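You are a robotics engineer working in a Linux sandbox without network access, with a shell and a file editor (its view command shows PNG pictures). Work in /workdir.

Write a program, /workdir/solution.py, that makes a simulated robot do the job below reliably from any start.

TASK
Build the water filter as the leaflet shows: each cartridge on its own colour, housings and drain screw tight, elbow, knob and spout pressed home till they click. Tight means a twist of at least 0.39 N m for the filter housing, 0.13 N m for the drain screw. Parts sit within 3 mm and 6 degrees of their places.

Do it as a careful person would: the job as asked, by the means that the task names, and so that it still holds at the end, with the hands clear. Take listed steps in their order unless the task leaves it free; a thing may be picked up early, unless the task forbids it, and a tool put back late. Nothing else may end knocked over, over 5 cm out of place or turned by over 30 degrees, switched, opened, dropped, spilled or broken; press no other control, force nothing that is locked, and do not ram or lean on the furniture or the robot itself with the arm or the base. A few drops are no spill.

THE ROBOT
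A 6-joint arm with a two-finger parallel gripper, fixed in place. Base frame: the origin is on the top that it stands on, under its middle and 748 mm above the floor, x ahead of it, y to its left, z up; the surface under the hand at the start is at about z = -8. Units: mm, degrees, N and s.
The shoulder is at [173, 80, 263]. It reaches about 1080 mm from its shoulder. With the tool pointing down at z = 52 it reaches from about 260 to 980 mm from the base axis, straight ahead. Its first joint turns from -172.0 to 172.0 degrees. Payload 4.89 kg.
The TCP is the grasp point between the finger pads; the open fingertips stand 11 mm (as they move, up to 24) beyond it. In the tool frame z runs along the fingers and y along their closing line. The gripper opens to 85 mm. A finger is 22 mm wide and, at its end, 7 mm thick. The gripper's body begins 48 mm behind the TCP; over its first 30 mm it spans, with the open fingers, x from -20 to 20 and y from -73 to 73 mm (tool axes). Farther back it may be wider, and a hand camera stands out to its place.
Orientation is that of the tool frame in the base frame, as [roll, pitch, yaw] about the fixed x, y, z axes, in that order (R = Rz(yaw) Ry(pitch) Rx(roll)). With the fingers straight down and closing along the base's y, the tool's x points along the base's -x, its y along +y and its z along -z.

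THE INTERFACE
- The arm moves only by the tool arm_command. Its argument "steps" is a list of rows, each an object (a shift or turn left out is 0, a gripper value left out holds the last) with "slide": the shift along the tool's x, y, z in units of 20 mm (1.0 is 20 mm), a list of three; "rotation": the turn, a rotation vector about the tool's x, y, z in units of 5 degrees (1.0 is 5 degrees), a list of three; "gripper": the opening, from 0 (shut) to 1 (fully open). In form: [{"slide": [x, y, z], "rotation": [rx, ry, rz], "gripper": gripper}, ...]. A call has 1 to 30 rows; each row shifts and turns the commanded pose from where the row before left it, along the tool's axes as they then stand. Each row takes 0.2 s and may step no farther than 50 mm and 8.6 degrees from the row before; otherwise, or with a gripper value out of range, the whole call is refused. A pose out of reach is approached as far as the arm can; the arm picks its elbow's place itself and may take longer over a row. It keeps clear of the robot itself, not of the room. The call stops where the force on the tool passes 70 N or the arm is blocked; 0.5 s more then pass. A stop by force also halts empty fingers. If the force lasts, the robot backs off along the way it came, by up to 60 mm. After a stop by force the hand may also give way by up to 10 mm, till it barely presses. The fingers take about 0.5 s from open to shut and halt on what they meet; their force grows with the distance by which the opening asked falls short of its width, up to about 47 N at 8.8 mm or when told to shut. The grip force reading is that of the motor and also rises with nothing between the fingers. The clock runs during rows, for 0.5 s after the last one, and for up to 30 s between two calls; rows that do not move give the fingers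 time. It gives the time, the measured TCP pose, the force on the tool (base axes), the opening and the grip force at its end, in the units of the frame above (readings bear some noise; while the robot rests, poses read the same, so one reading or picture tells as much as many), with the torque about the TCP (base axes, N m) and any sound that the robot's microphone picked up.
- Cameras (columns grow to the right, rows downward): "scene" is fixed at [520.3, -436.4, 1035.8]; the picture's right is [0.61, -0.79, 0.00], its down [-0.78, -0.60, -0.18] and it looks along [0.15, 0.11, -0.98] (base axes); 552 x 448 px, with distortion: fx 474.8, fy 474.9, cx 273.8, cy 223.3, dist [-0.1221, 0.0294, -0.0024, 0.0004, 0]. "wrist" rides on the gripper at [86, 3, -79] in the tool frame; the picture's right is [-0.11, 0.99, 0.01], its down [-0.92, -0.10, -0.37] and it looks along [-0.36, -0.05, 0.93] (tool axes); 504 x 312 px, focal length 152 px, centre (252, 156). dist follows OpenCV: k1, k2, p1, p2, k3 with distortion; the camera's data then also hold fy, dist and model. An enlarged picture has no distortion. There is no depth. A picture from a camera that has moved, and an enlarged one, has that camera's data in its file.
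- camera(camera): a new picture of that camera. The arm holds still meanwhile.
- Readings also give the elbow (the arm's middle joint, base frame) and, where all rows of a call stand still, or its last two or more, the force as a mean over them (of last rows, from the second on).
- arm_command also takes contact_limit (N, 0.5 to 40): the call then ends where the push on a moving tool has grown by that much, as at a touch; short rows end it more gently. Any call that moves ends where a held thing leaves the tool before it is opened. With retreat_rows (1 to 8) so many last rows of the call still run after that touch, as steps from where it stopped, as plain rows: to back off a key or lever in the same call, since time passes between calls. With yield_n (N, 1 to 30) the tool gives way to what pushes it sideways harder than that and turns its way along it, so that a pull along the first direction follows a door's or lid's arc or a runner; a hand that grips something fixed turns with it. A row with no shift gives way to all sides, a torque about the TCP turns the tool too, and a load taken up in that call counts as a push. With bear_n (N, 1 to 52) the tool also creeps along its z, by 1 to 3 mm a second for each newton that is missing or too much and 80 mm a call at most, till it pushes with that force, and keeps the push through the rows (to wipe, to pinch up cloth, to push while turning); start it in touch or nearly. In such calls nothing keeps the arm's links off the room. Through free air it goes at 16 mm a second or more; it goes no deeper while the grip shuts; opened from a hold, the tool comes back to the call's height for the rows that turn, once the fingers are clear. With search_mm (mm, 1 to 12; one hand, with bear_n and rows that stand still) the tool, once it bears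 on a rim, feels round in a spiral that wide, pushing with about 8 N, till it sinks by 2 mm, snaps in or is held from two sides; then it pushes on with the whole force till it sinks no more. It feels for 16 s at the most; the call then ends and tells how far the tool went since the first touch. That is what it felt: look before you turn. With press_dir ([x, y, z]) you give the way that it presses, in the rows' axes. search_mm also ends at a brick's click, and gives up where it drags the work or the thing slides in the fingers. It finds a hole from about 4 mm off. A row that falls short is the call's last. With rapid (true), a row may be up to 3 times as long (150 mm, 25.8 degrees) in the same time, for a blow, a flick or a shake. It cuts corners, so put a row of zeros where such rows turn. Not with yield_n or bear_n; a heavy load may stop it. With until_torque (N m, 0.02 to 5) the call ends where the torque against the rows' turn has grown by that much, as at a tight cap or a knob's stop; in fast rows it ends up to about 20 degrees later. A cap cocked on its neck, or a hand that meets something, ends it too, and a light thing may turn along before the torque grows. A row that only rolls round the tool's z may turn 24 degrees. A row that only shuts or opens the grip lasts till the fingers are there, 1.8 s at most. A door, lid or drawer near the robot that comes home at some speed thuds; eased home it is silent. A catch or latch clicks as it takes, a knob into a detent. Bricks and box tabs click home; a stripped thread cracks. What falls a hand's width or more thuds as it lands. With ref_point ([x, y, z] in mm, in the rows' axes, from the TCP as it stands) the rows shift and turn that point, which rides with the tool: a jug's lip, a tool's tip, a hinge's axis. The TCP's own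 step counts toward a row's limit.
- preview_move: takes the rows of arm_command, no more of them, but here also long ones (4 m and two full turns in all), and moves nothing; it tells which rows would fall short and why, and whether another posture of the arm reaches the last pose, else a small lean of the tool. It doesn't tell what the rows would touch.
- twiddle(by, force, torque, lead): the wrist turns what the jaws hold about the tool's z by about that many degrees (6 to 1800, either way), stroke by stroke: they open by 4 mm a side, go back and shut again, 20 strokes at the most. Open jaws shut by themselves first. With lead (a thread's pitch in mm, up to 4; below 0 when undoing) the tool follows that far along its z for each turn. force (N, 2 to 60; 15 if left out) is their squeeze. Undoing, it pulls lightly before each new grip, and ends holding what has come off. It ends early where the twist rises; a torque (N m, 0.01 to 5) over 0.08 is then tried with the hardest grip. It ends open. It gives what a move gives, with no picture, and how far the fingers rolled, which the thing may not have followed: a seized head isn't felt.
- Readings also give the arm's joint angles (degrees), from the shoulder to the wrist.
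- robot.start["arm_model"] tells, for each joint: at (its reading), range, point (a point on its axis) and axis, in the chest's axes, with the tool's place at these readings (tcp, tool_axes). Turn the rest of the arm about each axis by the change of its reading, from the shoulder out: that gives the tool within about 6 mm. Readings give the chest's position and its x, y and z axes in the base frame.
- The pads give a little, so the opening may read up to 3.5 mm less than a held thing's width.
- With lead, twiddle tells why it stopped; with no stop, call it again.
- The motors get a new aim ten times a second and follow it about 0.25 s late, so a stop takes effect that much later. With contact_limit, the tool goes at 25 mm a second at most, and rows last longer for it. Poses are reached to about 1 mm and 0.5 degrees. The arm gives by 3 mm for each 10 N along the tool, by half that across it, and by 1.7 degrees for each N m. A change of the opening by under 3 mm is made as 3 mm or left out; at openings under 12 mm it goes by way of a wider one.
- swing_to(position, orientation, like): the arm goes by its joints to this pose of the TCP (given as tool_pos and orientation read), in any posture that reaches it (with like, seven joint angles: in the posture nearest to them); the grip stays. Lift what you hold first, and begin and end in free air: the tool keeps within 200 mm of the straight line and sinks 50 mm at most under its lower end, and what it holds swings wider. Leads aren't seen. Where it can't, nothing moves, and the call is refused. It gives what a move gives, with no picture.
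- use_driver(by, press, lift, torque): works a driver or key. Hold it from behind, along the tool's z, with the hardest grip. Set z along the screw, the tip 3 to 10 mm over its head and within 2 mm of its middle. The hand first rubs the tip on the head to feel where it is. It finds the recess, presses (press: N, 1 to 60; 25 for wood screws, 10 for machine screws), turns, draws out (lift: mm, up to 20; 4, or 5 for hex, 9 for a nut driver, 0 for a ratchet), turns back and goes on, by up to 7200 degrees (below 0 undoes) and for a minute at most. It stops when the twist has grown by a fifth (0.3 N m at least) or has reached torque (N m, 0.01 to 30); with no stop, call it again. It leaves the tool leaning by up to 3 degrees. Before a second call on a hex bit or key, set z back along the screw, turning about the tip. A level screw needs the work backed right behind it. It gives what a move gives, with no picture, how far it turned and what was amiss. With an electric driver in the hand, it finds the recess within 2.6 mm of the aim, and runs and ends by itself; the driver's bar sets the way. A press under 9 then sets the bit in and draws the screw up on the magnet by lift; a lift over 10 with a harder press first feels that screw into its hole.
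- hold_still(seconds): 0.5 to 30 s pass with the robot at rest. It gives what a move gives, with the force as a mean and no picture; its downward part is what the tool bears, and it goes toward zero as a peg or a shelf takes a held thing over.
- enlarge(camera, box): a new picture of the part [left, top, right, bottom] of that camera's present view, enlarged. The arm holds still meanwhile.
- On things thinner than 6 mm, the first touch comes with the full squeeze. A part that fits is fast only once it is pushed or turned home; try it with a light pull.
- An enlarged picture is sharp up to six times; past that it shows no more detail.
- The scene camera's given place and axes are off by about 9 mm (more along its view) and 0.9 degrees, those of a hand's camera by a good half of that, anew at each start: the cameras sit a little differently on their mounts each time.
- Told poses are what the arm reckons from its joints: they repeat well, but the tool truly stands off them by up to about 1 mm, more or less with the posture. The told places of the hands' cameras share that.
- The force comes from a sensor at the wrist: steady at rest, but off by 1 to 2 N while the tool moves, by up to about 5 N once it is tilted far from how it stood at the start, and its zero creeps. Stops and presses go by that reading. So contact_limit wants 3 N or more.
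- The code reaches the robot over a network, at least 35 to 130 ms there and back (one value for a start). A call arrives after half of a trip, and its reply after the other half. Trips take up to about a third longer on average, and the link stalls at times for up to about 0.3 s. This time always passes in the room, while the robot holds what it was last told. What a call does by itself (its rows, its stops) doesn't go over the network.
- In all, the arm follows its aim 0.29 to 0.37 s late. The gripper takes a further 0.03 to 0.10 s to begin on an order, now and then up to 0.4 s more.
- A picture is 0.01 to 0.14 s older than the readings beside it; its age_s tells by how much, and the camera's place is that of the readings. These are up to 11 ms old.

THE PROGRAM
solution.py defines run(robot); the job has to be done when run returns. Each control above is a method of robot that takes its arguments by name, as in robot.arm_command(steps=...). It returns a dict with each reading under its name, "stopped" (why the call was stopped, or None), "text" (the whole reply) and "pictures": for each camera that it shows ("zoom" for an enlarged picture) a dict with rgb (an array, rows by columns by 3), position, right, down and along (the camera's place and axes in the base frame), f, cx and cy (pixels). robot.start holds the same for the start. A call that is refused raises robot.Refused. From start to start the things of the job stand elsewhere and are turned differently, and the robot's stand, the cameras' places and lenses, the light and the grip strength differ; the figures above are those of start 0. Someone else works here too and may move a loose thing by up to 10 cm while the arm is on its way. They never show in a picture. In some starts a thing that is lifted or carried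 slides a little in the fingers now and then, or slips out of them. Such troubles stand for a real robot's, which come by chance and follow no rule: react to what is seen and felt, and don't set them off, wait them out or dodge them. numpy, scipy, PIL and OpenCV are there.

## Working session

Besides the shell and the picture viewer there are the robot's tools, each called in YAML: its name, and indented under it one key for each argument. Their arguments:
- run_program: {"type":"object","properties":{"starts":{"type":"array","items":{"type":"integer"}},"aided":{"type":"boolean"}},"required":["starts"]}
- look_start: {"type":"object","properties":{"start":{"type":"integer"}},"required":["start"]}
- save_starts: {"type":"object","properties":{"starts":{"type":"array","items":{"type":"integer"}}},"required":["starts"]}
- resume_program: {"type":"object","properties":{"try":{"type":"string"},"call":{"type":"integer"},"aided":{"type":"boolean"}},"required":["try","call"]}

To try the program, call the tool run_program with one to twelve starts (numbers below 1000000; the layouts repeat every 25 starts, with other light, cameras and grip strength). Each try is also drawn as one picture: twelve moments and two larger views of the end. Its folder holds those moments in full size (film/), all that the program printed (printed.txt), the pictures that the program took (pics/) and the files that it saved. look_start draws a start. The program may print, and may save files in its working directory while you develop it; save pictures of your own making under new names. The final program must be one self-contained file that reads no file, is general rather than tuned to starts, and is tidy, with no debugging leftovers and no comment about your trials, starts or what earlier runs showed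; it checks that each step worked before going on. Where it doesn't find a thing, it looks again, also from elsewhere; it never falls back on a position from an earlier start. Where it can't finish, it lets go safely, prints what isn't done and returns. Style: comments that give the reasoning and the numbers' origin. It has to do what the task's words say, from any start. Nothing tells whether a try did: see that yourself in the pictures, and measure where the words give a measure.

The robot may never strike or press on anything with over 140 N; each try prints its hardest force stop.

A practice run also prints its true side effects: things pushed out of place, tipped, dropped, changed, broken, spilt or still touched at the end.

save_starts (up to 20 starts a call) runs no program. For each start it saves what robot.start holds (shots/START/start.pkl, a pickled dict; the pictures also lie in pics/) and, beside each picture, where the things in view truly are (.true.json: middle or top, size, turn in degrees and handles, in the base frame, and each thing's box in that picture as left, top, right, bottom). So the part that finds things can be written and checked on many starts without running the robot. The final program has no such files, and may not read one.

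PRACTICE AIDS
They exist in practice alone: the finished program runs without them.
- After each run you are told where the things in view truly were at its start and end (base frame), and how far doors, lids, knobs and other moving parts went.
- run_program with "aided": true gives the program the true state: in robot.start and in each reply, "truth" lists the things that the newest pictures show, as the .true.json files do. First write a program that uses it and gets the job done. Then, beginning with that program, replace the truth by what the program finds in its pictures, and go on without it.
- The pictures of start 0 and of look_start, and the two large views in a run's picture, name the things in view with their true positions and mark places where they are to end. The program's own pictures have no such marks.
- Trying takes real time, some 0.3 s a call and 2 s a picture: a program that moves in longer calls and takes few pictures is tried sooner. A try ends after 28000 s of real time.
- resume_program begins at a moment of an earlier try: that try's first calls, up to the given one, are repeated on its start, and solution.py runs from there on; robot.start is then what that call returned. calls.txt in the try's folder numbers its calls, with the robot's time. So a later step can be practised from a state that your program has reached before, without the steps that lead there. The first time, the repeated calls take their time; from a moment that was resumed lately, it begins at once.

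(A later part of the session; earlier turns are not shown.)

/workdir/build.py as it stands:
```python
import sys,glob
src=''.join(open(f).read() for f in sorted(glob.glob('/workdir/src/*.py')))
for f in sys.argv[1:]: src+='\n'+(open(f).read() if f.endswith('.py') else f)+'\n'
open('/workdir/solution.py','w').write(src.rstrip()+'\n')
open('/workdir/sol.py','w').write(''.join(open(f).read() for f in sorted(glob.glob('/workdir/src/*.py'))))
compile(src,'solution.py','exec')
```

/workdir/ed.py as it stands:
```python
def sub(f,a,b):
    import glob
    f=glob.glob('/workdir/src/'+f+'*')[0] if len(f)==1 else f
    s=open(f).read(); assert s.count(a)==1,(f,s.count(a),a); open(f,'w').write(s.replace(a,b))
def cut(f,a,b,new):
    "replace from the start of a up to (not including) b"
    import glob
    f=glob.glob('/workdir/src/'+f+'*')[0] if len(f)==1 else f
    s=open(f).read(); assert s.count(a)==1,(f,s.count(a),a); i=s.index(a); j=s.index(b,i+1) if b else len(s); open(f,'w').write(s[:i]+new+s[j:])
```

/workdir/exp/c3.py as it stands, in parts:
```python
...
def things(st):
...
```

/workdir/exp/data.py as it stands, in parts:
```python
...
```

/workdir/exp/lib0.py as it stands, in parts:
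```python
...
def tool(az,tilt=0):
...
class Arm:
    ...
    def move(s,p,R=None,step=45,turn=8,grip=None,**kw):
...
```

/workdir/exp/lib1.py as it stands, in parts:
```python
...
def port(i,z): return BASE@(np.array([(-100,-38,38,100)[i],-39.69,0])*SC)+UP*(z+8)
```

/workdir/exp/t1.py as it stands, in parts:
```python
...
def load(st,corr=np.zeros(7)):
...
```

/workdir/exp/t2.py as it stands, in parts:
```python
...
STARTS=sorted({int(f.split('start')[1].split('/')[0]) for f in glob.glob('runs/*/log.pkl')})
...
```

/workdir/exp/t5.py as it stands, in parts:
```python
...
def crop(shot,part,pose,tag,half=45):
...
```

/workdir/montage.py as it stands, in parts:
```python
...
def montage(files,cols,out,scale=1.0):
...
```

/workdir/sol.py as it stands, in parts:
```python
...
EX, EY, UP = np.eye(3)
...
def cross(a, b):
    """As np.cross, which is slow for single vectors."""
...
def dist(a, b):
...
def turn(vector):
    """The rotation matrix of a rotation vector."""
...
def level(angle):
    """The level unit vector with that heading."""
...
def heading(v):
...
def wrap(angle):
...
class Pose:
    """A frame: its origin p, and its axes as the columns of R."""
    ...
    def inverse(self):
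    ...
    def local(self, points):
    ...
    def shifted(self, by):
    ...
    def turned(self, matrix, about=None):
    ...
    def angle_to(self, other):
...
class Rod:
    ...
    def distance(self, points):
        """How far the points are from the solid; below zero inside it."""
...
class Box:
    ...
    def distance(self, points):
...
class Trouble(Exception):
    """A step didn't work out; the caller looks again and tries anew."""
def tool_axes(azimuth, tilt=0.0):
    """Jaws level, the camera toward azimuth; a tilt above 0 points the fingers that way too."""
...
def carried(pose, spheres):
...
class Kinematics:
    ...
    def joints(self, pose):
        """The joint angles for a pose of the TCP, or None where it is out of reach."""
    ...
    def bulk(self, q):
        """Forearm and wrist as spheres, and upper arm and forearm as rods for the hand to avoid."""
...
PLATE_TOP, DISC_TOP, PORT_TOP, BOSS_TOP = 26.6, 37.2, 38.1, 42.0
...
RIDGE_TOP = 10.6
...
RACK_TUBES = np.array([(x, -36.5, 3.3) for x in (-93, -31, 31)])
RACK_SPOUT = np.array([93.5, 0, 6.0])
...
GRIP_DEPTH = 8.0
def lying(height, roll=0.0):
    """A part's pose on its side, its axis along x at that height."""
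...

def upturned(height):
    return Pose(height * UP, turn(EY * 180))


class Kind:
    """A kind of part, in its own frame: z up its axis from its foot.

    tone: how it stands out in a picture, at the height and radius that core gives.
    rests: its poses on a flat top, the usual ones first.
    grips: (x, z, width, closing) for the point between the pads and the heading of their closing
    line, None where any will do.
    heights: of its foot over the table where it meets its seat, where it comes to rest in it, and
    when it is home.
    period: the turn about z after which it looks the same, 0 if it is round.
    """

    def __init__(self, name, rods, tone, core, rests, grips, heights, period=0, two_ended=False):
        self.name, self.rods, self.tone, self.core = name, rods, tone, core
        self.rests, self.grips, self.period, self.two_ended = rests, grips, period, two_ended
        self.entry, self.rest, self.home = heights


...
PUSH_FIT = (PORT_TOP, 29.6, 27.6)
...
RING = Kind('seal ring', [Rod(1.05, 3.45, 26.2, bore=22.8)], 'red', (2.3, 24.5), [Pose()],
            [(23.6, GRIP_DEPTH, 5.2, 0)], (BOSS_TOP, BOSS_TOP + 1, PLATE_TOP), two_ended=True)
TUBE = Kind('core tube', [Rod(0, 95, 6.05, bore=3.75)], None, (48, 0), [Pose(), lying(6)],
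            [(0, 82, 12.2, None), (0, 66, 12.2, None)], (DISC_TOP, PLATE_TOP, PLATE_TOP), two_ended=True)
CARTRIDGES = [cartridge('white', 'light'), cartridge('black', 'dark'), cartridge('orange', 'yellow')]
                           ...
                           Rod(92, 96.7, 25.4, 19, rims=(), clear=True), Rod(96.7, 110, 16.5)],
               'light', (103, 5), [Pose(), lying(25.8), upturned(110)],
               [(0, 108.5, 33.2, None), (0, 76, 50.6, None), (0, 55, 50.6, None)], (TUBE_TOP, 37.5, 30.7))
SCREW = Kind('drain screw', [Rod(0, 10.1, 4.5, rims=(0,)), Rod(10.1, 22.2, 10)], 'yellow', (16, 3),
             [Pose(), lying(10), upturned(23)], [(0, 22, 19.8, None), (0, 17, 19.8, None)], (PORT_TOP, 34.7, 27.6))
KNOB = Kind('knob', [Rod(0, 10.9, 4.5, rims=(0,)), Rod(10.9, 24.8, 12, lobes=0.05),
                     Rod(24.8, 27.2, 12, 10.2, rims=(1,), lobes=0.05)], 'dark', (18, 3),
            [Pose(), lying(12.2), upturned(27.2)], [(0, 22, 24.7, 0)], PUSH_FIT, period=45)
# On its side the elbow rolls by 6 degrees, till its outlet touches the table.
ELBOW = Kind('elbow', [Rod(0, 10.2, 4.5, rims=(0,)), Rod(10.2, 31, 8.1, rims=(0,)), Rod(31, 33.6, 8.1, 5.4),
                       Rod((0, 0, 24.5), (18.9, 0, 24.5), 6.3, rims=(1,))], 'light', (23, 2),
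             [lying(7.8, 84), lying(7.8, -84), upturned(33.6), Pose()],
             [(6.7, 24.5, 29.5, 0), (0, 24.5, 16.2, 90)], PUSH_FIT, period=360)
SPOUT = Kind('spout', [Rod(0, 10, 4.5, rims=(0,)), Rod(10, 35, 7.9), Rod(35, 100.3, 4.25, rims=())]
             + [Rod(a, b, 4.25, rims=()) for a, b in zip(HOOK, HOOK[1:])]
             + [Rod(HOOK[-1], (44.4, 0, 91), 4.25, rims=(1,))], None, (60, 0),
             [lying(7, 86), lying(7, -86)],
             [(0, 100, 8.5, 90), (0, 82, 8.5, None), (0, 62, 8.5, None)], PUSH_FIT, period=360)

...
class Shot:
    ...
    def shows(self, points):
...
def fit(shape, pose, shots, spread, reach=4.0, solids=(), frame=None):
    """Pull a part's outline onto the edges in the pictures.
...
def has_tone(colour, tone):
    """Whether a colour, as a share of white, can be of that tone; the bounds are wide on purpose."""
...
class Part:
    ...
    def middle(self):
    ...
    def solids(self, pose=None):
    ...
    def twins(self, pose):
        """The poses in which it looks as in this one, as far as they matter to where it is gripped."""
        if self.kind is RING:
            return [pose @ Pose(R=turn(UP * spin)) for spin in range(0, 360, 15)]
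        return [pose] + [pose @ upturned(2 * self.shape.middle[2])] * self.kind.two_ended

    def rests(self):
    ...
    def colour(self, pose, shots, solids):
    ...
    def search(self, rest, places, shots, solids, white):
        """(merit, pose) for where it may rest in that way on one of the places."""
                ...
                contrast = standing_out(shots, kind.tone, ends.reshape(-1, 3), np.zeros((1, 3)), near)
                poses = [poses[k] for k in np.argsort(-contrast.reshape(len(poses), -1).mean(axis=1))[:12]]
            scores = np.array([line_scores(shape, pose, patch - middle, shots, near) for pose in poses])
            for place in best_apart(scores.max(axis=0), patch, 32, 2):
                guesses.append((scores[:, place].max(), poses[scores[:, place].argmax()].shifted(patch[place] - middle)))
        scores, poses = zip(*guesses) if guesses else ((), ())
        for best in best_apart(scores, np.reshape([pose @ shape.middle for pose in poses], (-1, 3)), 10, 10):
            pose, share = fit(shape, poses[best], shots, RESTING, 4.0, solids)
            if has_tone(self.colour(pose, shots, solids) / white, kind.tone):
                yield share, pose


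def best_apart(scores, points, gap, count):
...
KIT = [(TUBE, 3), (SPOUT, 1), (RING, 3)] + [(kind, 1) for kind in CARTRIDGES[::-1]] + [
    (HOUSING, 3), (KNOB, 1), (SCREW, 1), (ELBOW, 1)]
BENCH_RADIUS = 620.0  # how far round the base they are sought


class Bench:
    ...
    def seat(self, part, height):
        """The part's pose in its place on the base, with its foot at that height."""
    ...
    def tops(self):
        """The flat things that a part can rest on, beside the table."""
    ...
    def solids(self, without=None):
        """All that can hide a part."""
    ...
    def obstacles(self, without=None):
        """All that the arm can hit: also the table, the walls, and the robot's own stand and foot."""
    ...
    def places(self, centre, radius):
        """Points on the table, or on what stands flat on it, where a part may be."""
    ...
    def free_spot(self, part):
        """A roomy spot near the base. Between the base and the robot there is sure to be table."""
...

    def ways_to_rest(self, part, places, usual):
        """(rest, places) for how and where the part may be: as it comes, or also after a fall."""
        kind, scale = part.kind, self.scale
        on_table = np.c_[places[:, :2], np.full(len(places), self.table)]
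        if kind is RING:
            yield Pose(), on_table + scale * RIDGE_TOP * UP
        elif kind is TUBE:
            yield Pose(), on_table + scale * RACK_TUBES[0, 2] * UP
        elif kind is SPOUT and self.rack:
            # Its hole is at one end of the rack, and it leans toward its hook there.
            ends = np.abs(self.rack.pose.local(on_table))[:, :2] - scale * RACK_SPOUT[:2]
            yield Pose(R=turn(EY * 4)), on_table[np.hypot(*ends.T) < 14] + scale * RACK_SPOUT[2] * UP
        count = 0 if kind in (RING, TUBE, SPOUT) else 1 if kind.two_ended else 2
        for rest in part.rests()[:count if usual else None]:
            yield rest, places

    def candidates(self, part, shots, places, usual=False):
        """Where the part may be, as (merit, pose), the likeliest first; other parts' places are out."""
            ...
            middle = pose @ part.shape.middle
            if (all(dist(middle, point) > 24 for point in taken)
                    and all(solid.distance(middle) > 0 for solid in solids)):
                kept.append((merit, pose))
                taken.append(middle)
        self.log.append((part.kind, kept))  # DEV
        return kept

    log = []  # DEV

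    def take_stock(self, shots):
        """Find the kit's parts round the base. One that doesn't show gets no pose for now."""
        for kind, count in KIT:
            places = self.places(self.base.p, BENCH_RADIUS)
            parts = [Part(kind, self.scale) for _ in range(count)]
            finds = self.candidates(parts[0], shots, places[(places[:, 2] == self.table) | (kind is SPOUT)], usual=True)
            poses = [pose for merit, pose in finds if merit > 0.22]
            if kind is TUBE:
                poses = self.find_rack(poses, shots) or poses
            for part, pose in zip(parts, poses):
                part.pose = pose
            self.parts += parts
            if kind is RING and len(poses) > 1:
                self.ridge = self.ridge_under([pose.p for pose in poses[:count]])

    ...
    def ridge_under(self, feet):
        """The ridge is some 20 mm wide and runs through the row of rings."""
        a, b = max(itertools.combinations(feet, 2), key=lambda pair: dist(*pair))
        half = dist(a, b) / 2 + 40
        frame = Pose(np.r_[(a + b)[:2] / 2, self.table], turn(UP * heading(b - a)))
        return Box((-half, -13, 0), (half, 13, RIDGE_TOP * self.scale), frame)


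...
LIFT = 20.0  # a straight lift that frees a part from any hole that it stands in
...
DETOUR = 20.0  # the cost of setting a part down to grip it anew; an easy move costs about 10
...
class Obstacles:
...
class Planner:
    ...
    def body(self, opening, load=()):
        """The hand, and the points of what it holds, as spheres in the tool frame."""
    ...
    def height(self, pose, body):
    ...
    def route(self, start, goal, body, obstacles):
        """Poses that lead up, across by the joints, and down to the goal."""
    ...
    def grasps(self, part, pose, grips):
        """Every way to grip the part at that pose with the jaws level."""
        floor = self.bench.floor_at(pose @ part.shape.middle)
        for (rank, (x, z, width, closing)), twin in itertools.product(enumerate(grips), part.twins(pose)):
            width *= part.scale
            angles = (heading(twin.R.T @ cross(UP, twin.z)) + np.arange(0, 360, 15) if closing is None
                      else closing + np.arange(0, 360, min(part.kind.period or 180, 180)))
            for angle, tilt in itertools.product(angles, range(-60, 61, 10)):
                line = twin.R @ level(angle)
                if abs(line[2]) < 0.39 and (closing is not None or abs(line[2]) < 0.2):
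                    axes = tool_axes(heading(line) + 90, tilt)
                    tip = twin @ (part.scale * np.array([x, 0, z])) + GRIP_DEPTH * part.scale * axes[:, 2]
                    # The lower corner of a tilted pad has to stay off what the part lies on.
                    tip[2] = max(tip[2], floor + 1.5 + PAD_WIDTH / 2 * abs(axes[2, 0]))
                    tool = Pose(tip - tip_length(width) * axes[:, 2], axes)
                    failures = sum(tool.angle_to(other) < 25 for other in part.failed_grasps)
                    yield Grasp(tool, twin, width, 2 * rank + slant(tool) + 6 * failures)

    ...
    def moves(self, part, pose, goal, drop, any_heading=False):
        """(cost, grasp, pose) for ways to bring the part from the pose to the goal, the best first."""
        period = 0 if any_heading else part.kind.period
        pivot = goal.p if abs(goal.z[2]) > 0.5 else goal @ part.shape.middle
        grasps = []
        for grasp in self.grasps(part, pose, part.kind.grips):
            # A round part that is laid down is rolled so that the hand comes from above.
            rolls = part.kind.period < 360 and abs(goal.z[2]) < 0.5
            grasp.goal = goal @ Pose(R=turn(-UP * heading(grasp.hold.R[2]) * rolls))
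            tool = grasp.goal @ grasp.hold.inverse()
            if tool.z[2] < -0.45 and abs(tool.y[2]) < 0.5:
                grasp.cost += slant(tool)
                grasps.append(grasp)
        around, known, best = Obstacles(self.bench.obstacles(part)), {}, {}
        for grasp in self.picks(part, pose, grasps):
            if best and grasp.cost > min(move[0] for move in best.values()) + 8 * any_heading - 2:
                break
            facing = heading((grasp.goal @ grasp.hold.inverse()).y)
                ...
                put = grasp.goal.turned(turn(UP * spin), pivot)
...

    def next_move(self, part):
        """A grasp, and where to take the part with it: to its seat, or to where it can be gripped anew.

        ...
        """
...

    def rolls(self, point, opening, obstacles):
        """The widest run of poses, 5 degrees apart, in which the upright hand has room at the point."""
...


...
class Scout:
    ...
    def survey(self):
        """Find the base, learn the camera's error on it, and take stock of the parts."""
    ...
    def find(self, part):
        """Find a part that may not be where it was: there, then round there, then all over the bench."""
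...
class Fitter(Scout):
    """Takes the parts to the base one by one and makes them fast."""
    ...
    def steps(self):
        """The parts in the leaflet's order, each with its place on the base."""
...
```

View /workdir/tmp/m1.png

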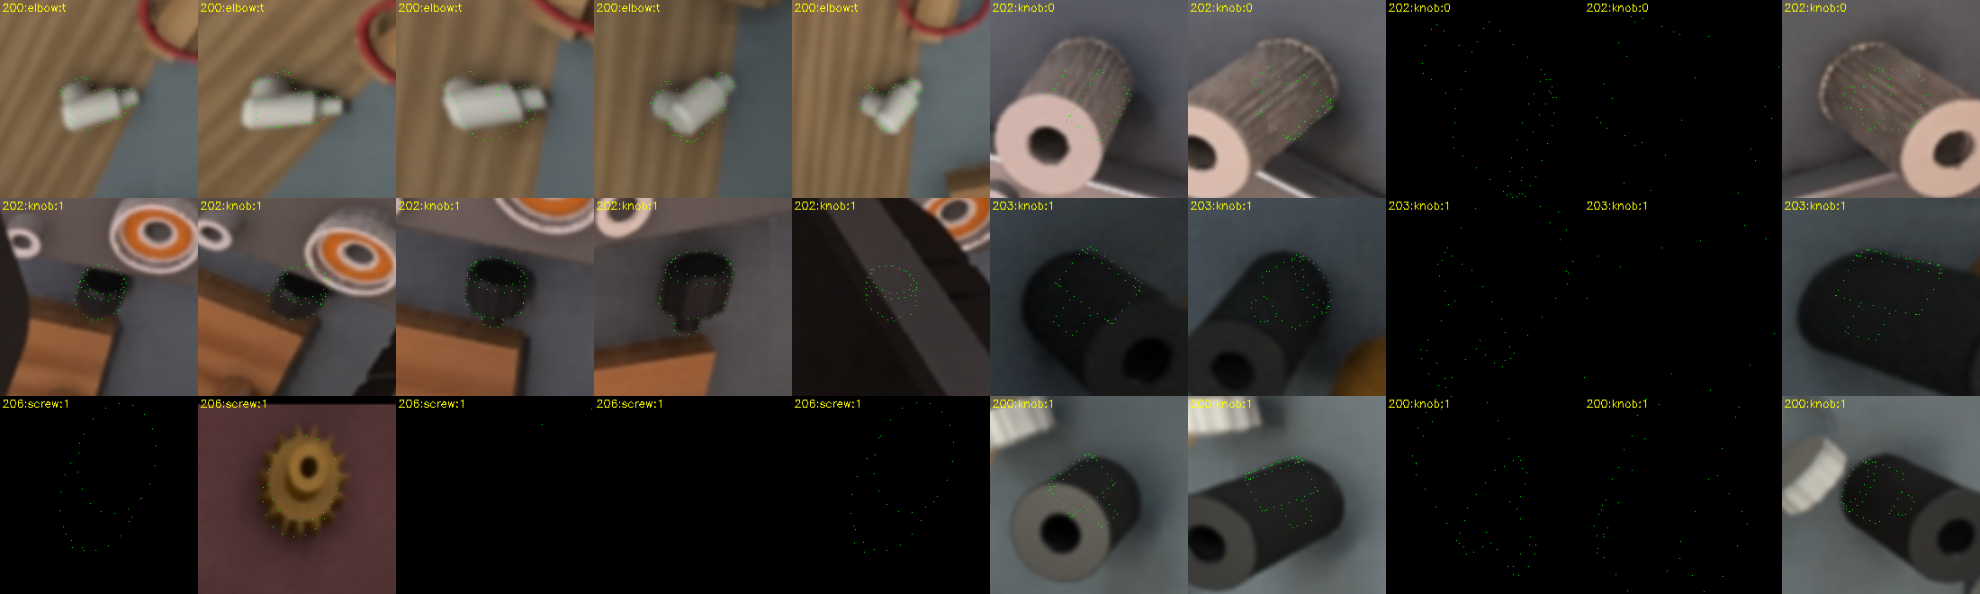

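```bash
cd /workdir && cat > exp/t6.py <<'E'
from t5 import *
np.set_printoptions(precision=2,suppress=True)
out=[]
for st in STARTS:
    P,B,s,T=survey(st,5); b=pickle.load(open('tmp/bench%s.pkl'%st,'rb')); part=b.parts[-1]; part.kind=ELBOW
    t=[x for x in T if 'elbow' in x['name']][0]; pl=b.places(t['centre'],40)
    m,pose=b.candidates(part,P,pl[pl[:,2]==b.table],True)[0]
    R=[fit(part.shape,pose.shifted(UP*dz).turned(turn(pose.z*r),pose@part.shape.middle),P,(9,9,9,20,20,20),4,b.solids(part)) for dz in (0,3) for r in (-20,0,20)]
    q,sh=max(R,key=lambda r:r[1])
    print(st,'%.2f %.2f'%(m,sh),'foot z/s %.1f'%((q.p[2]-b.table)/s),'up in part',q.R[2],t['foot_top_z'],t['tilt'],'table %.1f'%b.table)
    if st==200: out+=[crop(x,part,q,'',25) for x in P]
montage(out,5,'tmp/m1.png',1.2)
E
export OMP_NUM_THREADS=1 OPENBLAS_NUM_THREADS=1; python3 exp/t6.py; python3 - <<'E'
import sys; sys.path+=['/workdir/exp','/workdir']
from c3 import things
for st in list(range(28))+[50,75]:
    T=things(st); b=[t for t in T if 'base' in t['name']][0]; s=b['size'][0]/241.3
    print(st,[(t['name'][-5:],round((t['centre'][2]-b['foot_top_z'][0])/s,1),t['tilt']) for t in T if 'elbow' in t['name'] or ('knob' in t['name'] or 'screw' in t['name']) and t['tilt']>3],end='; ')
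E
```

```text
200 0.22 0.29 foot z/s 8.5 up in part [ 0.35 -0.93 -0.05] [-24.0, 28.0] 48 table -7.2
201 0.55 0.55 foot z/s 7.5 up in part [-0.1 -1.  -0. ] [-3.0, 19.0] 90 table -0.1
202 0.53 0.55 foot z/s 7.1 up in part [-0.11 -0.99  0.01] [-10.0, 12.0] 90 table -6.3
203 0.54 0.55 foot z/s 7.4 up in part [-0.12 -0.99 -0.01] [-5.0, 16.0] 90 table -1.6
206 0.55 0.56 foot z/s 7.4 up in part [-0.11 -0.99  0.01] [-9.0, 13.0] 90 table -6.1
207 0.54 0.57 foot z/s 7.5 up in part [-0.12 -0.99  0.02] [-9.0, 12.0] 90 table -6.6
0 [('elbow', 6.8, 90)]; 1 [('elbow', 7.5, 90)]; 2 [('elbow', 6.8, 90), (' knob', 11.9, 90)]; 3 [('elbow', 6.7, 90)]; 4 [('elbow', 7.7, 90)]; 5 [('elbow', 7.3, 90)]; 6 [('elbow', 7.6, 90), (' knob', 11.9, 90)]; 7 [('elbow', 7.8, 90)]; 8 [('elbow', 7.7, 90)]; 9 [('elbow', 7.5, 90)]; 10 [('elbow', 6.7, 90), (' knob', 13.4, 4)]; 11 [('elbow', 7.5, 90)]; 12 [('elbow', 7.7, 90)]; 13 [('elbow', 7.1, 90)]; 14 [('elbow', 6.8, 90), (' knob', 11.9, 90)]; 15 [('elbow', 7.8, 90), ('screw', 9.5, 90)]; 16 [('elbow', 6.8, 90)]; 17 [('elbow', 6.7, 90), ('screw', 11.5, 5)]; 18 [('elbow', 7.3, 90)]; 19 [('elbow', 6.6, 90)]; 20 [('elbow', 6.5, 90)]; 21 [('elbow', 7.3, 90)]; 22 [('elbow', 6.9, 90), ('screw', 11.3, 5), (' knob', 11.3, 51)]; 23 [('elbow', 6.8, 90)]; 24 [('elbow', 6.9, 90)]; 25 [('elbow', 6.8, 90)]; 26 [('elbow', 7.5, 90)]; 27 [('elbow', 6.8, 90), (' knob', 12.7, 90)]; 50 [('elbow', 8.5, 48)]; 75 [('elbow', 6.8, 90)]; 
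```

View /workdir/tmp/m1.png

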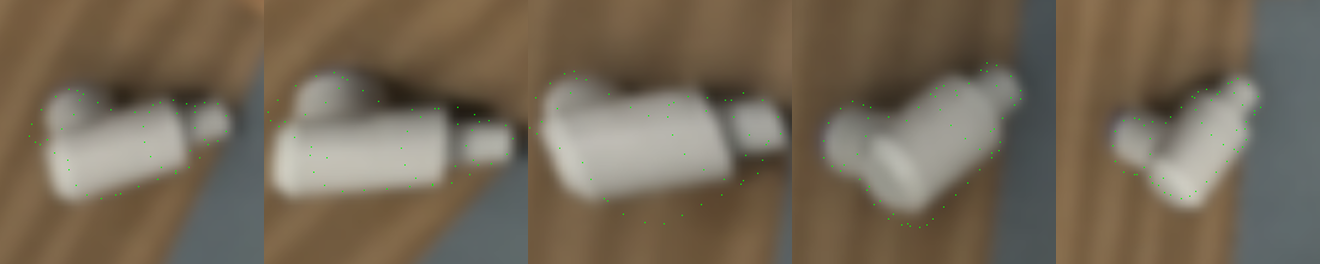

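```bash
cd /workdir && python3 - <<'E'
from ed import *
sub('c','''def upturned(height):
    return Pose(height * UP, turn(EY * 180))
''','''def tipped(height, angle):
    """A part's pose when tipped over by that angle, its foot at that height."""
    return Pose(height * UP, turn(EY * angle))
''')
sub('c','upturned(110)','tipped(110, 180)')
sub('c','''[Pose(), lying(10), upturned(23)], [(0, 22, 19.8, None), (0, 17, 19.8, None)], (PORT_TOP, 34.7, 27.6))''',
'''[Pose(), lying(10), tipped(2.7, 56), tipped(23, 180)],
             [(0, 22, 19.8, None), (0, 17, 19.8, None)], (PORT_TOP, 34.7, 27.6))''')
sub('c','''[Pose(), lying(12.2), upturned(27.2)], [(0, 22, 24.7, 0)], PUSH_FIT, period=45)''','''[Pose(), lying(12.2), tipped(2.6, 51), tipped(27.2, 180)], [(0, 22, 24.7, 0)], PUSH_FIT, period=45)''')
sub('c','''[lying(7.8, 84), lying(7.8, -84), upturned(33.6), Pose()]''','''[lying(7.7, 84), lying(7.7, -84), tipped(2, 48), tipped(33.6, 180), tipped(18.9, 90), Pose()]''')
sub('e','upturned(2 * self.shape.middle[2])','tipped(2 * self.shape.middle[2], 180)')
sub('e','''            if has_tone(self.colour(pose, shots, solids) / white, kind.tone):
                yield share, pose
''','''            if has_tone(self.colour(pose, shots, solids) / white, kind.tone):
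                # A single view doesn't tell how high a thing is, so it is easier to deceive.
                yield share * min(0.6 * sum(shot.shows(pose @ shape.middle) for shot in shots), 1), pose
''')
cut('f','    def ways_to_rest','    log = []','''    def ways_to_rest(self, part, places):
        """(rest, places) for how and where the part may be, first as it comes and then after a fall."""
        kind, scale = part.kind, self.scale
        on_table = np.c_[places[:, :2], np.full(len(places), self.table)]
        if kind is RING:
            yield Pose(), on_table + scale * RIDGE_TOP * UP
        elif kind is TUBE:
            yield Pose(), on_table + scale * RACK_TUBES[0, 2] * UP
        elif kind is SPOUT and self.rack:
            # Its hole is at one end of the rack, and it leans toward its hook there.
            ends = np.abs(self.rack.pose.local(on_table))[:, :2] - scale * RACK_SPOUT[:2]
            yield tipped(0, 4), on_table[np.hypot(*ends.T) < 14] + scale * RACK_SPOUT[2] * UP
        for rest in part.rests():
            yield rest, places

    def candidates(self, part, shots, places, wanted=1):
        """Where the part may be, as (merit, pose), the likeliest first."""
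        solids, finds, kept = self.solids(part), [], []
        for rest, spots in self.ways_to_rest(part, places):
            if len(spots) and sum(merit > PLAIN for merit, _ in kept) < wanted:
                finds += part.search(rest, spots, shots, solids, self.white)
            taken, kept = [other.middle for other in self.parts if other is not part and other.pose], []
            for merit, pose in sorted(finds, key=lambda find: -find[0]):
                inside = np.any([solid.distance(pose @ part.shape.skin) < -1.5 for solid in solids], axis=0)
                if inside.mean() < 0.25 and all(dist(pose @ part.shape.middle, point) > 20 for point in taken):
                    kept.append((merit, pose))
                    taken.append(pose @ part.shape.middle)
        self.log.append((part.kind, kept))  # DEV
        return kept

''')
sub('f','''            finds = self.candidates(parts[0], shots, places[(places[:, 2] == self.table) | (kind is SPOUT)], usual=True)
''','''            finds = self.candidates(parts[0], shots, places, 1 if kind is TUBE else count)
''')
sub('f','''they are sought
''','''they are sought
PLAIN = 0.42  # a part plainly shows where this share of its outline does; chance gives up to 0.35
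''')
E
python3 build.py; export OMP_NUM_THREADS=1 OPENBLAS_NUM_THREADS=1; python3 exp/t2.py | cut -d'|' -f1,8-
cat > exp/t7.py <<'E'
import sys,time; sys.path+=['.','exp']
from data import *
import types
np.set_printoptions(precision=0,suppress=True)
def setup(st):
    b=pickle.load(open('tmp/bench%s.pkl'%st,'rb')); start=pickle.load(open('shots/%d/start.pkl'%(st%25),'rb'))
    for p in b.parts: p.kind=[k for k,_ in KIT if k.name==p.kind.name][0]
    f=Fitter(types.SimpleNamespace(start=start)); f.bench=f.planner.bench=b
    f.disc_colours=lambda bosses:[CARTRIDGES[int(at[0]/76)+1] for at in bosses]
    return f
desc=lambda t:'%.0f/%.0f'%(wrap(heading(t.y)+90-heading(t.p)-180),np.degrees(np.arcsin(t.x[2])))
def one(st):
    f=setup(st); b=f.bench; line='%d:'%st; t0=time.time()
    for part in f.steps():
        line+=' |'+part.kind.name.split()[-1][:4]; t=time.time()
        for k in range(4):
            try: g,goal=f.planner.next_move(part)
            except Trouble as e: line+=' FAIL'; break
            line+=' %s>%s c%.0f'%(desc(g.tool),desc(goal@g.hold.inverse()),g.cost)
            try: f.planner.route(g.tool.shifted(20*UP),goal.shifted((20+part.scale*(part.kind.entry-part.kind.rest))*UP)@g.hold.inverse(),f.planner.body(g.width,g.hold@part.shape.skin),Obstacles(b.obstacles(part)))
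            except Trouble: line+=' NOROUTE'
            part.pose=goal; seat=b.seat(part,part.kind.rest)
            if dist(goal.p,seat.p)<1 and (part.kind.period<360 or goal.angle_to(seat)<1): break
            line+=' (port)' if dist(goal.p,seat.p)<1 else ' (table)'
        if time.time()-t>3: line+=' %.0fs'%(time.time()-t)
        part.pose=b.seat(part,part.kind.home); part.seated=True
    return line+' total %.0fs'%(time.time()-t0)
if __name__=='__main__':
    from multiprocessing import Pool
    from t2 import STARTS
    for l in Pool(2).imap(one,[int(a) for a in sys.argv[1:]] or STARTS): print(l,flush=True)
E
timeout 500 python3 exp/t7.py
```

```text
200 26s boards 0.71/1.02 0.71/1.02 rack 0.46 |hous 66 64 56 24x |knob 60 |scre 59 38x |elbo 59 41x
201 22s boards 0.74/1.04 0.63/1.02 rack 0.52 |hous 63 61 58 24x |knob 69 |scre 70 31x |elbo 54 34x
202 24s boards 0.77/1.08 rack 0.56 |hous 70 67 62 25x |knob 51 30x |scre 79 21x |elbo 53 37x
203 21s boards 0.80/1.16 0.46/1.16 rack 0.51 |hous 62 60 56 22x |knob 57 14x |scre 71 24x |elbo 53 34x
206 28s boards 0.51/1.16 rack 0.54 |hous 68 63 61 25x |knob 67 22x |scre 59 28x |elbo 55 27x
207 23s boards 0.80/1.04 0.55/1.04 rack 0.55 |hous 68 61 32 26x |knob 65 26x |scre 77 44x |elbo 54 29x
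200: |ring -21/0>-17/-0 c3 |ring FAIL |ring FAIL |tube -7/-40>-4/-40 c6 |tube 5/-40>-6/-40 c6 |tube 1/-40>-8/-40 c7 |cart -9/0>-4/0 c1 |cart -18/0>-6/-0 c1 |cart -18/0>-8/0 c1 |hous -117/50>-4/-40 c9 |hous 29/50>-6/-40 c9 |hous 125/30>-8/-60 c14 |scre -22/0>73/0 c1 |elbo 106/-20>-63/28 c7 (port) 26/-10>74/-10 c2 |knob -29/0>77/0 c1 |spou 34/-40>-103/-44 c8 total 11s
201: |ring FAIL |ring FAIL |ring -14/0>-15/0 c14 |tube -12/-10>-11/-10 c1 |tube -17/-20>-14/-20 c2 |tube -6/-20>-18/-20 c2 |cart -13/0>-11/0 c1 |cart -21/0>-14/0 c1 |cart -21/0>-18/0 c1 |hous -49/-30>-86/60 c11 |hous 24/-30>-119/60 c29 |hous 29/60>-18/-30 c9 |scre -18/-10>35/-10 c1 |elbo -28/-20>-22/-20 c7 (table) -22/-20>-22/-20 c6 (table) -22/-20>-22/-20 c6 (table) -22/-20>-22/-20 c6 (table) 5s |knob -21/0>68/-0 c1 |spou 24/-20>-110/-24 c4 total 13s
202: |ring FAIL |ring 5/0>-8/0 c4 |ring FAIL |tube -3/-40>-4/-40 c6 |tube -7/-30>-6/-30 c5 |tube 4/-30>-7/-30 c6 |cart -14/0>-4/0 c1 |cart -19/0>-5/-0 c1 |cart -16/0>-7/0 c1 |hous -37/40>-4/-50 c9 |hous 44/50>-6/-40 c9 |hous 1/-40>-111/50 c10 |scre -3/0>75/0 c1 |elbo -134/40>15/-50 c13 (port) -159/0>82/-0 c4 |knob FAIL |spou 36/-30>-96/-34 c6 total 10s
203: |ring FAIL |ring FAIL |ring FAIL |tube -7/0>-9/-0 c1 |tube -12/0>-13/-0 c1 |tube -16/0>-18/-0 c1 |cart -14/0>-9/0 c1 |cart 24/0>-13/0 c1 |cart -13/0>-18/0 c1 |hous -30/60>-9/-30 c9 |hous 34/60>-13/-30 c9 |hous -18/40>-18/-50 c8 |scre -20/20>15/20 c2 |elbo 1/-30>-59/-30 c10 (table) -58/20>-14/20 c7 (table) -14/20>-14/20 c7 (table) -14/20>-14/20 c7 (table) 6s |knob -7/-10>-135/-10 c1 |spou 11/-10>41/-14 c2 total 16s
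206: |ring FAIL |ring FAIL |ring -0/0>-17/0 c22 |tube 3/-20>-14/-20 c3 |tube -1/-20>-17/-20 c3 |tube -5/-30>-20/-30 c3 |cart -14/0>-14/0 c1 |cart -16/0>-17/0 c1 |cart -9/0>-20/0 c1 |hous -28/60>-14/-30 c12 |hous 51/60>-17/-30 c9 |hous -53/-40>-20/50 c9 |scre -14/-10>48/-10 c1 |elbo 86/30>-16/30 c9 (table) -17/-30>-87/60 c23 (port) -83/0>70/-0 c5 |knob -7/-30>-59/60 c12 |spou 32/-20>-104/-24 c5 total 11s
207: |ring FAIL |ring -31/0>-16/0 c5 |ring FAIL |tube -4/0>-14/-0 c1 |tube -9/0>-18/-0 c1 |tube -13/0>-8/-0 c1 |cart -15/10>-14/10 c2 |cart -17/0>-18/-0 c1 |cart -21/10>-8/10 c1 |hous 95/50>-14/-40 c9 |hous 39/0>-44/-0 c3 (table) -40/60>-18/-30 c9 6s |hous 53/60>-8/-30 c9 |scre -7/-10>-111/-10 c1 |elbo -2/-20>-93/-20 c7 (table) -94/-40>-61/50 c13 (port) 34/30>-37/30 c7 |knob -7/20>45/20 c2 |spou 15/-10>40/-14 c2 total 16s
```

```bash
cd /workdir && python3 - <<'E'
from ed import *
sub('f','''PLAIN = 0.42  # a part plainly shows where this share of its outline does; chance gives up to 0.35''','''PLAIN = 0.48  # a part plainly shows where this share of its outline does; a lookalike gives up to 0.44''')
sub('f','''sum(merit > PLAIN for merit, _ in kept) < wanted:''','''sum(merit > PLAIN * (1 if part.kind.tone else 0.7) for merit, _ in kept) < wanted:''')
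sub('c','[(23.6, GRIP_DEPTH, 5.2, 0)], (BOSS_TOP, BOSS_TOP + 1, PLATE_TOP)','[(23.6, GRIP_DEPTH + 0.7, 5.2, EX)], (BOSS_TOP, BOSS_TOP + 1, PLATE_TOP)')
sub('f','(half, 13, RIDGE_TOP * self.scale), frame)','(half, 13, RIDGE_TOP * self.scale - 1), frame)')
sub('c','''    grips: (x, z, width, closing) for the point between the pads and the heading of their closing
    line, None where any will do.''','''    grips: (x, z, width, closing) for the point between the pads and their closing line, None where
    any across the axis will do; the better ones first.''')
sub('c','[(0, 22, 19.8, None), (0, 17, 19.8, None)]','[(0, 22, 19.8, None), (0, 17, 19.8, None), (0, 11, 19.8, None), (0, 11.3, 22.6, UP)]')
sub('c','[(0, 22, 24.7, 0)]','\n            [(0, 22, 24.7, EX), (0, 13.6, 24.7, EX), (0, 13.6, 27.2, UP)]')
sub('c','[(6.7, 24.5, 29.5, 0), (0, 24.5, 16.2, 90)]','[(5.4, 24.5, 28.5, EX), (0, 24.5, 16.2, EY), (5.4, 17, 28.5, EX), (2, 16.8, 33.6, UP)]')
sub('c','(0, 100, 8.5, 90)','(0, 100, 8.5, EY)')
sub('e','''        if self.kind is RING:
            return [pose @ Pose(R=turn(UP * spin)) for spin in range(0, 360, 15)]''','''        if self.kind in (RING, KNOB):
            return [pose @ Pose(R=turn(UP * spin)) for spin in range(0, 360, self.kind.period or 15)]''')
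cut('g','            angles = (heading(twin','                    axes = tool_axes(heading(line)','''            first = heading(twin.R.T @ cross(UP, twin.z))
            lines = [level(first + angle) for angle in range(0, 360, 15)] if closing is None else [closing, -closing]
            for line, tilt in itertools.product(lines @ twin.R.T, range(-60, 61, 10)):
                if abs(line[2]) < (0.2 if closing is None else 0.39):
''')
cut('g','    def next_move(self','    def rolls(self','''    def to_seat(self, part, pose, any_heading=False):
        drop = part.scale * (part.kind.entry - part.kind.rest) + LIFT
        return self.moves(part, pose, self.bench.seat(part, part.kind.rest), drop, any_heading)

    def next_move(self, part):
        """A grasp, and where to take the part with it: to its seat, or to where it can be gripped anew.

        A part that has to face a certain way can wait for that in its own port.
        """
        faces = part.kind.period == 360

        def onward(pose, by_port):
            for stops in range(1 + by_port):
                for cost, _, _ in self.to_seat(part, pose, any_heading=stops):
                    return cost + (1 + stops) * DETOUR
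            return 9 * DETOUR

        def by_way_of(moves, by_port):
            for cost, grasp, pose in moves:
                if cost + DETOUR < cheapest():
                    options.append((cost + onward(pose, by_port), grasp, pose))

        def cheapest():
            return min((move[0] for move in options), default=np.inf)

        options = self.to_seat(part, part.pose)[:1]
        if faces and cheapest() > 1.5 * DETOUR:
            by_way_of(self.to_seat(part, part.pose, any_heading=True), False)
        spot = self.bench.free_spot(part)
        for rest in part.rests()[:2]:
            if cheapest() > 3 * DETOUR:
                goal = rest.shifted(spot - (rest @ part.shape.middle) * (1, 1, 0))
                by_way_of(self.moves(part, part.pose, goal, LIFT, any_heading=True), faces)
        if not options:
            raise Trouble('no way to grip it')
        return min(options, key=lambda move: move[0])[1:]

''')
sub('g','+ 8 * any_heading - 2:','+ 12 * any_heading:')
E
python3 build.py; export OMP_NUM_THREADS=1 OPENBLAS_NUM_THREADS=1; python3 exp/t2.py >/dev/null; timeout 450 python3 exp/t7.py | sed 's/|tube.*|hous.*|scre/|scre/'
```

```text
200: |ring -21/0>-17/-0 c2 |ring -23/0>-8/-0 c7 |ring -24/0>-6/-0 c7 |scre -22/0>73/0 c1 |elbo 106/-20>-63/28 c7 (port) 26/-10>74/-10 c2 |knob -29/0>77/0 c1 |spou 34/-40>-103/-44 c8 8s total 23s
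201: |ring -22/0>-13/0 c7 |ring -13/0>-12/0 c6 |ring -14/0>-15/0 c5 |scre -18/-10>35/-10 c1 |elbo -28/-20>7/-20 c7 (table) 7/40>-13/-50 c12 (port) 83/-20>-28/-20 c6 17s |knob -21/0>68/-0 c1 |spou 24/-20>-110/-24 c4 total 30s
202: |ring -10/0>-6/0 c6 |ring 5/0>-8/0 c3 |ring -10/0>-9/0 c6 |scre -3/0>75/0 c1 |elbo -134/40>15/-50 c13 (port) -160/0>82/-0 c4 |knob FAIL |spou 36/-30>-96/-34 c6 total 16s
203: |ring -37/0>-11/-0 c7 |ring -31/0>-15/0 c8 |ring -24/0>-15/0 c7 |scre -20/20>15/20 c2 |elbo 1/-30>61/-30 c10 (table) 59/20>59/20 c7 (table) 59/20>59/20 c7 (table) 59/20>59/20 c7 (table) 39s |knob -7/-10>-135/-10 c1 |spou 11/-10>41/-14 c2 total 54s
206: |ring -1/0>-12/0 c7 |ring -6/0>-19/0 c7 |ring -0/0>-17/0 c5 |scre -14/-10>48/-10 c1 |elbo -94/-10>-31/-10 c8 (table) -30/40>-29/-50 c11 (port) 67/-20>-20/-20 c6 17s |knob -7/-30>-59/60 c12 |spou 32/-20>-104/-24 c5 total 31s
207: |ring -40/0>-16/0 c8 |ring -31/0>-16/0 c3 |ring -28/0>-21/0 c8 |scre -7/-10>-111/-10 c1 |elbo -2/-20>-93/-20 c7 (table) -94/-40>-61/50 c13 (port) 34/30>-37/30 c7 8s |knob -7/20>45/20 c2 |spou 15/-10>40/-14 c2 total 39s
```

```bash
cd /workdir && cat > exp/t8.py <<'E'
from t7 import *
np.set_printoptions(precision=1,suppress=True)
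def why(f,tool,opening,solids):
    q=f.planner.kinematics.joints(tool)
    if q is None: return (-999,'unreach')
    B=f.planner.body(opening); S=np.r_[carried(tool,B),f.planner.kinematics.bulk(q)[0]+(0,0,0,10)]
    D=np.array([s.distance(S[:,:3])-S[:,3] for s in solids]); i,j=np.unravel_index(D.argmin(),D.shape)
    return round(D.min(),1),type(solids[i]).__name__,str(f.bench.base.local(solids[i].middle)),str(B[j]) if j<len(B) else 'arm'
if __name__=='__main__':
  f=setup(202); b=f.bench; parts=f.steps()
  for p in parts[:14]: p.pose=b.seat(p,p.kind.home)
  p=parts[14]; print('knob',b.base.local(p.middle),b.base.R.T@p.pose.z,b.scale,[round(t.distance(p.pose@p.shape.skin).min(),1) for t in b.tops()])
  for r in sorted([(why(f,g.tool,g.opening,b.obstacles()),desc(g.tool),round(g.width)) for g in f.planner.grasps(p,p.pose,p.kind.grips)],reverse=True)[:8:2]: print(r)
  f=setup(203); b=f.bench; parts=f.steps()
  for p in parts[:13]: p.pose=b.seat(p,p.kind.home)
  p=parts[13]; G=b.seat(p,29.6)@(24.5*b.scale*UP); print('elbow',G,b.scale,[b.base.local(x.pose@(x.half*(0,-1,-1))) for x in b.boards])
  for tilt in (-40,-30,30,40,50):
    print(tilt,sorted([(why(f,Pose(G-tool_axes(az,tilt)[:,2]*18,tool_axes(az,tilt)),43,b.obstacles(p)),round(wrap(az-heading(b.base.x)))) for az in range(0,360,10)],reverse=True)[:2])
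E
python3 exp/t8.py
```

```text
knob [181.7   1.6  14.4] [-1.   0.1  0. ] 1.1813739887757595 [np.float64(23.3), np.float64(10.2), np.float64(114.7)]
((np.float64(-5.1), 'Box', '[ 270.5 -118.2    9. ]', '[ 0.  27.6 17.7  3.8]'), '-101/40', 32)
((np.float64(-5.1), 'Box', '[ 270.5 -118.2    9. ]', '[ 0.  27.6 17.7  3.8]'), '-101/40', 32)
((np.float64(-5.1), 'Box', '[ 270.5 -118.2    9. ]', '[ 0.  27.6 17.7  3.8]'), '-101/40', 32)
((np.float64(-5.1), 'Box', '[ 270.5 -118.2    9. ]', '[ 0.  27.6 17.7  3.8]'), '-101/40', 32)
elbow [ 795.8 -261.3   62.4] 1.1847071537340585 [array([   7.9, -116.6,    2. ]), array([736.7, -26.6,   2. ])]
-40 [((np.float64(11.5), 'Rod', '[-90.   28.1  98.3]', '[ -7.  -47.5 -28.   11.5]'), -35), ((np.float64(2.5), 'Rod', '[-90.   28.1  98.3]', '[ -7.  -47.5 -28.   11.5]'), -25)]
-30 [((np.float64(16.9), 'Rod', '[-118.5  -47.    38.3]', '[  7.5 -25.   18.5   3.8]'), -125), ((np.float64(14.3), 'Rod', '[-90.   28.1  98.3]', '[ -7.  -47.5 -28.   11.5]'), -45)]
30 [((np.float64(16.9), 'Rod', '[-118.5  -47.    38.3]', '[-7.5 25.  18.5  3.8]'), 95), ((np.float64(16.9), 'Rod', '[-118.5  -47.    38.3]', '[-7.5 25.  18.5  3.8]'), 85)]
40 [((np.float64(16.1), 'Rod', '[-118.5  -47.    38.3]', '[ -7.5 -25.   18.5   3.8]'), 135), ((np.float64(16.1), 'Rod', '[-118.5  -47.    38.3]', '[ -7.5 -25.   18.5   3.8]'), 125)]
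50 [((np.float64(-0.3), 'Rod', '[-90.   28.1  98.3]', '[  7.  -47.5 -28.   11.5]'), -25), ((np.float64(-9.0), 'Rod', '[-90.   28.1  98.3]', '[  7.  -47.5 -28.   11.5]'), -35)]
```

```bash
cd /workdir && cat > exp/t9.py <<'E'
from t8 import *
f=setup(203); b=f.bench; parts=f.steps(); P=f.planner
for p in parts[:13]: p.pose=b.seat(p,p.kind.home)
p=parts[13]; spot=b.free_spot(p); print(spot,p.pose.R[2])
for rest in p.rests()[:2]:
  for yaw in (0,90,180,270):
    pose=Pose(spot,turn(UP*yaw))@rest; t=time.time()
    print(yaw,[(round(c),desc(g.tool),desc(q@g.hold.inverse()),round(wrap(heading(q.x)-heading(b.base.x)))) for a in (0,1) for c,g,q in P.to_seat(p,pose,a)[:2]],round(time.time()-t,1))
E
python3 exp/t9.py
```

```text
[506.6  -7.2  -1.6] [-0.1 -1.  -0. ]
0 [] 0.2
90 [(20, '86/50', '-73/-40', -131)] 0.4
180 [] 0.1
270 [(24, '-85/50', '-73/-40', -131)] 0.4
0 [(35, '1/50', '-73/-40', 61)] 0.2
90 [(17, '86/50', '-73/-40', 61), (50, '87/60', '-163/-30', -29)] 0.4
180 [] 0.2
270 [(17, '-85/50', '-73/-40', 61), (48, '-86/60', '-163/-30', -29)] 0.4
```

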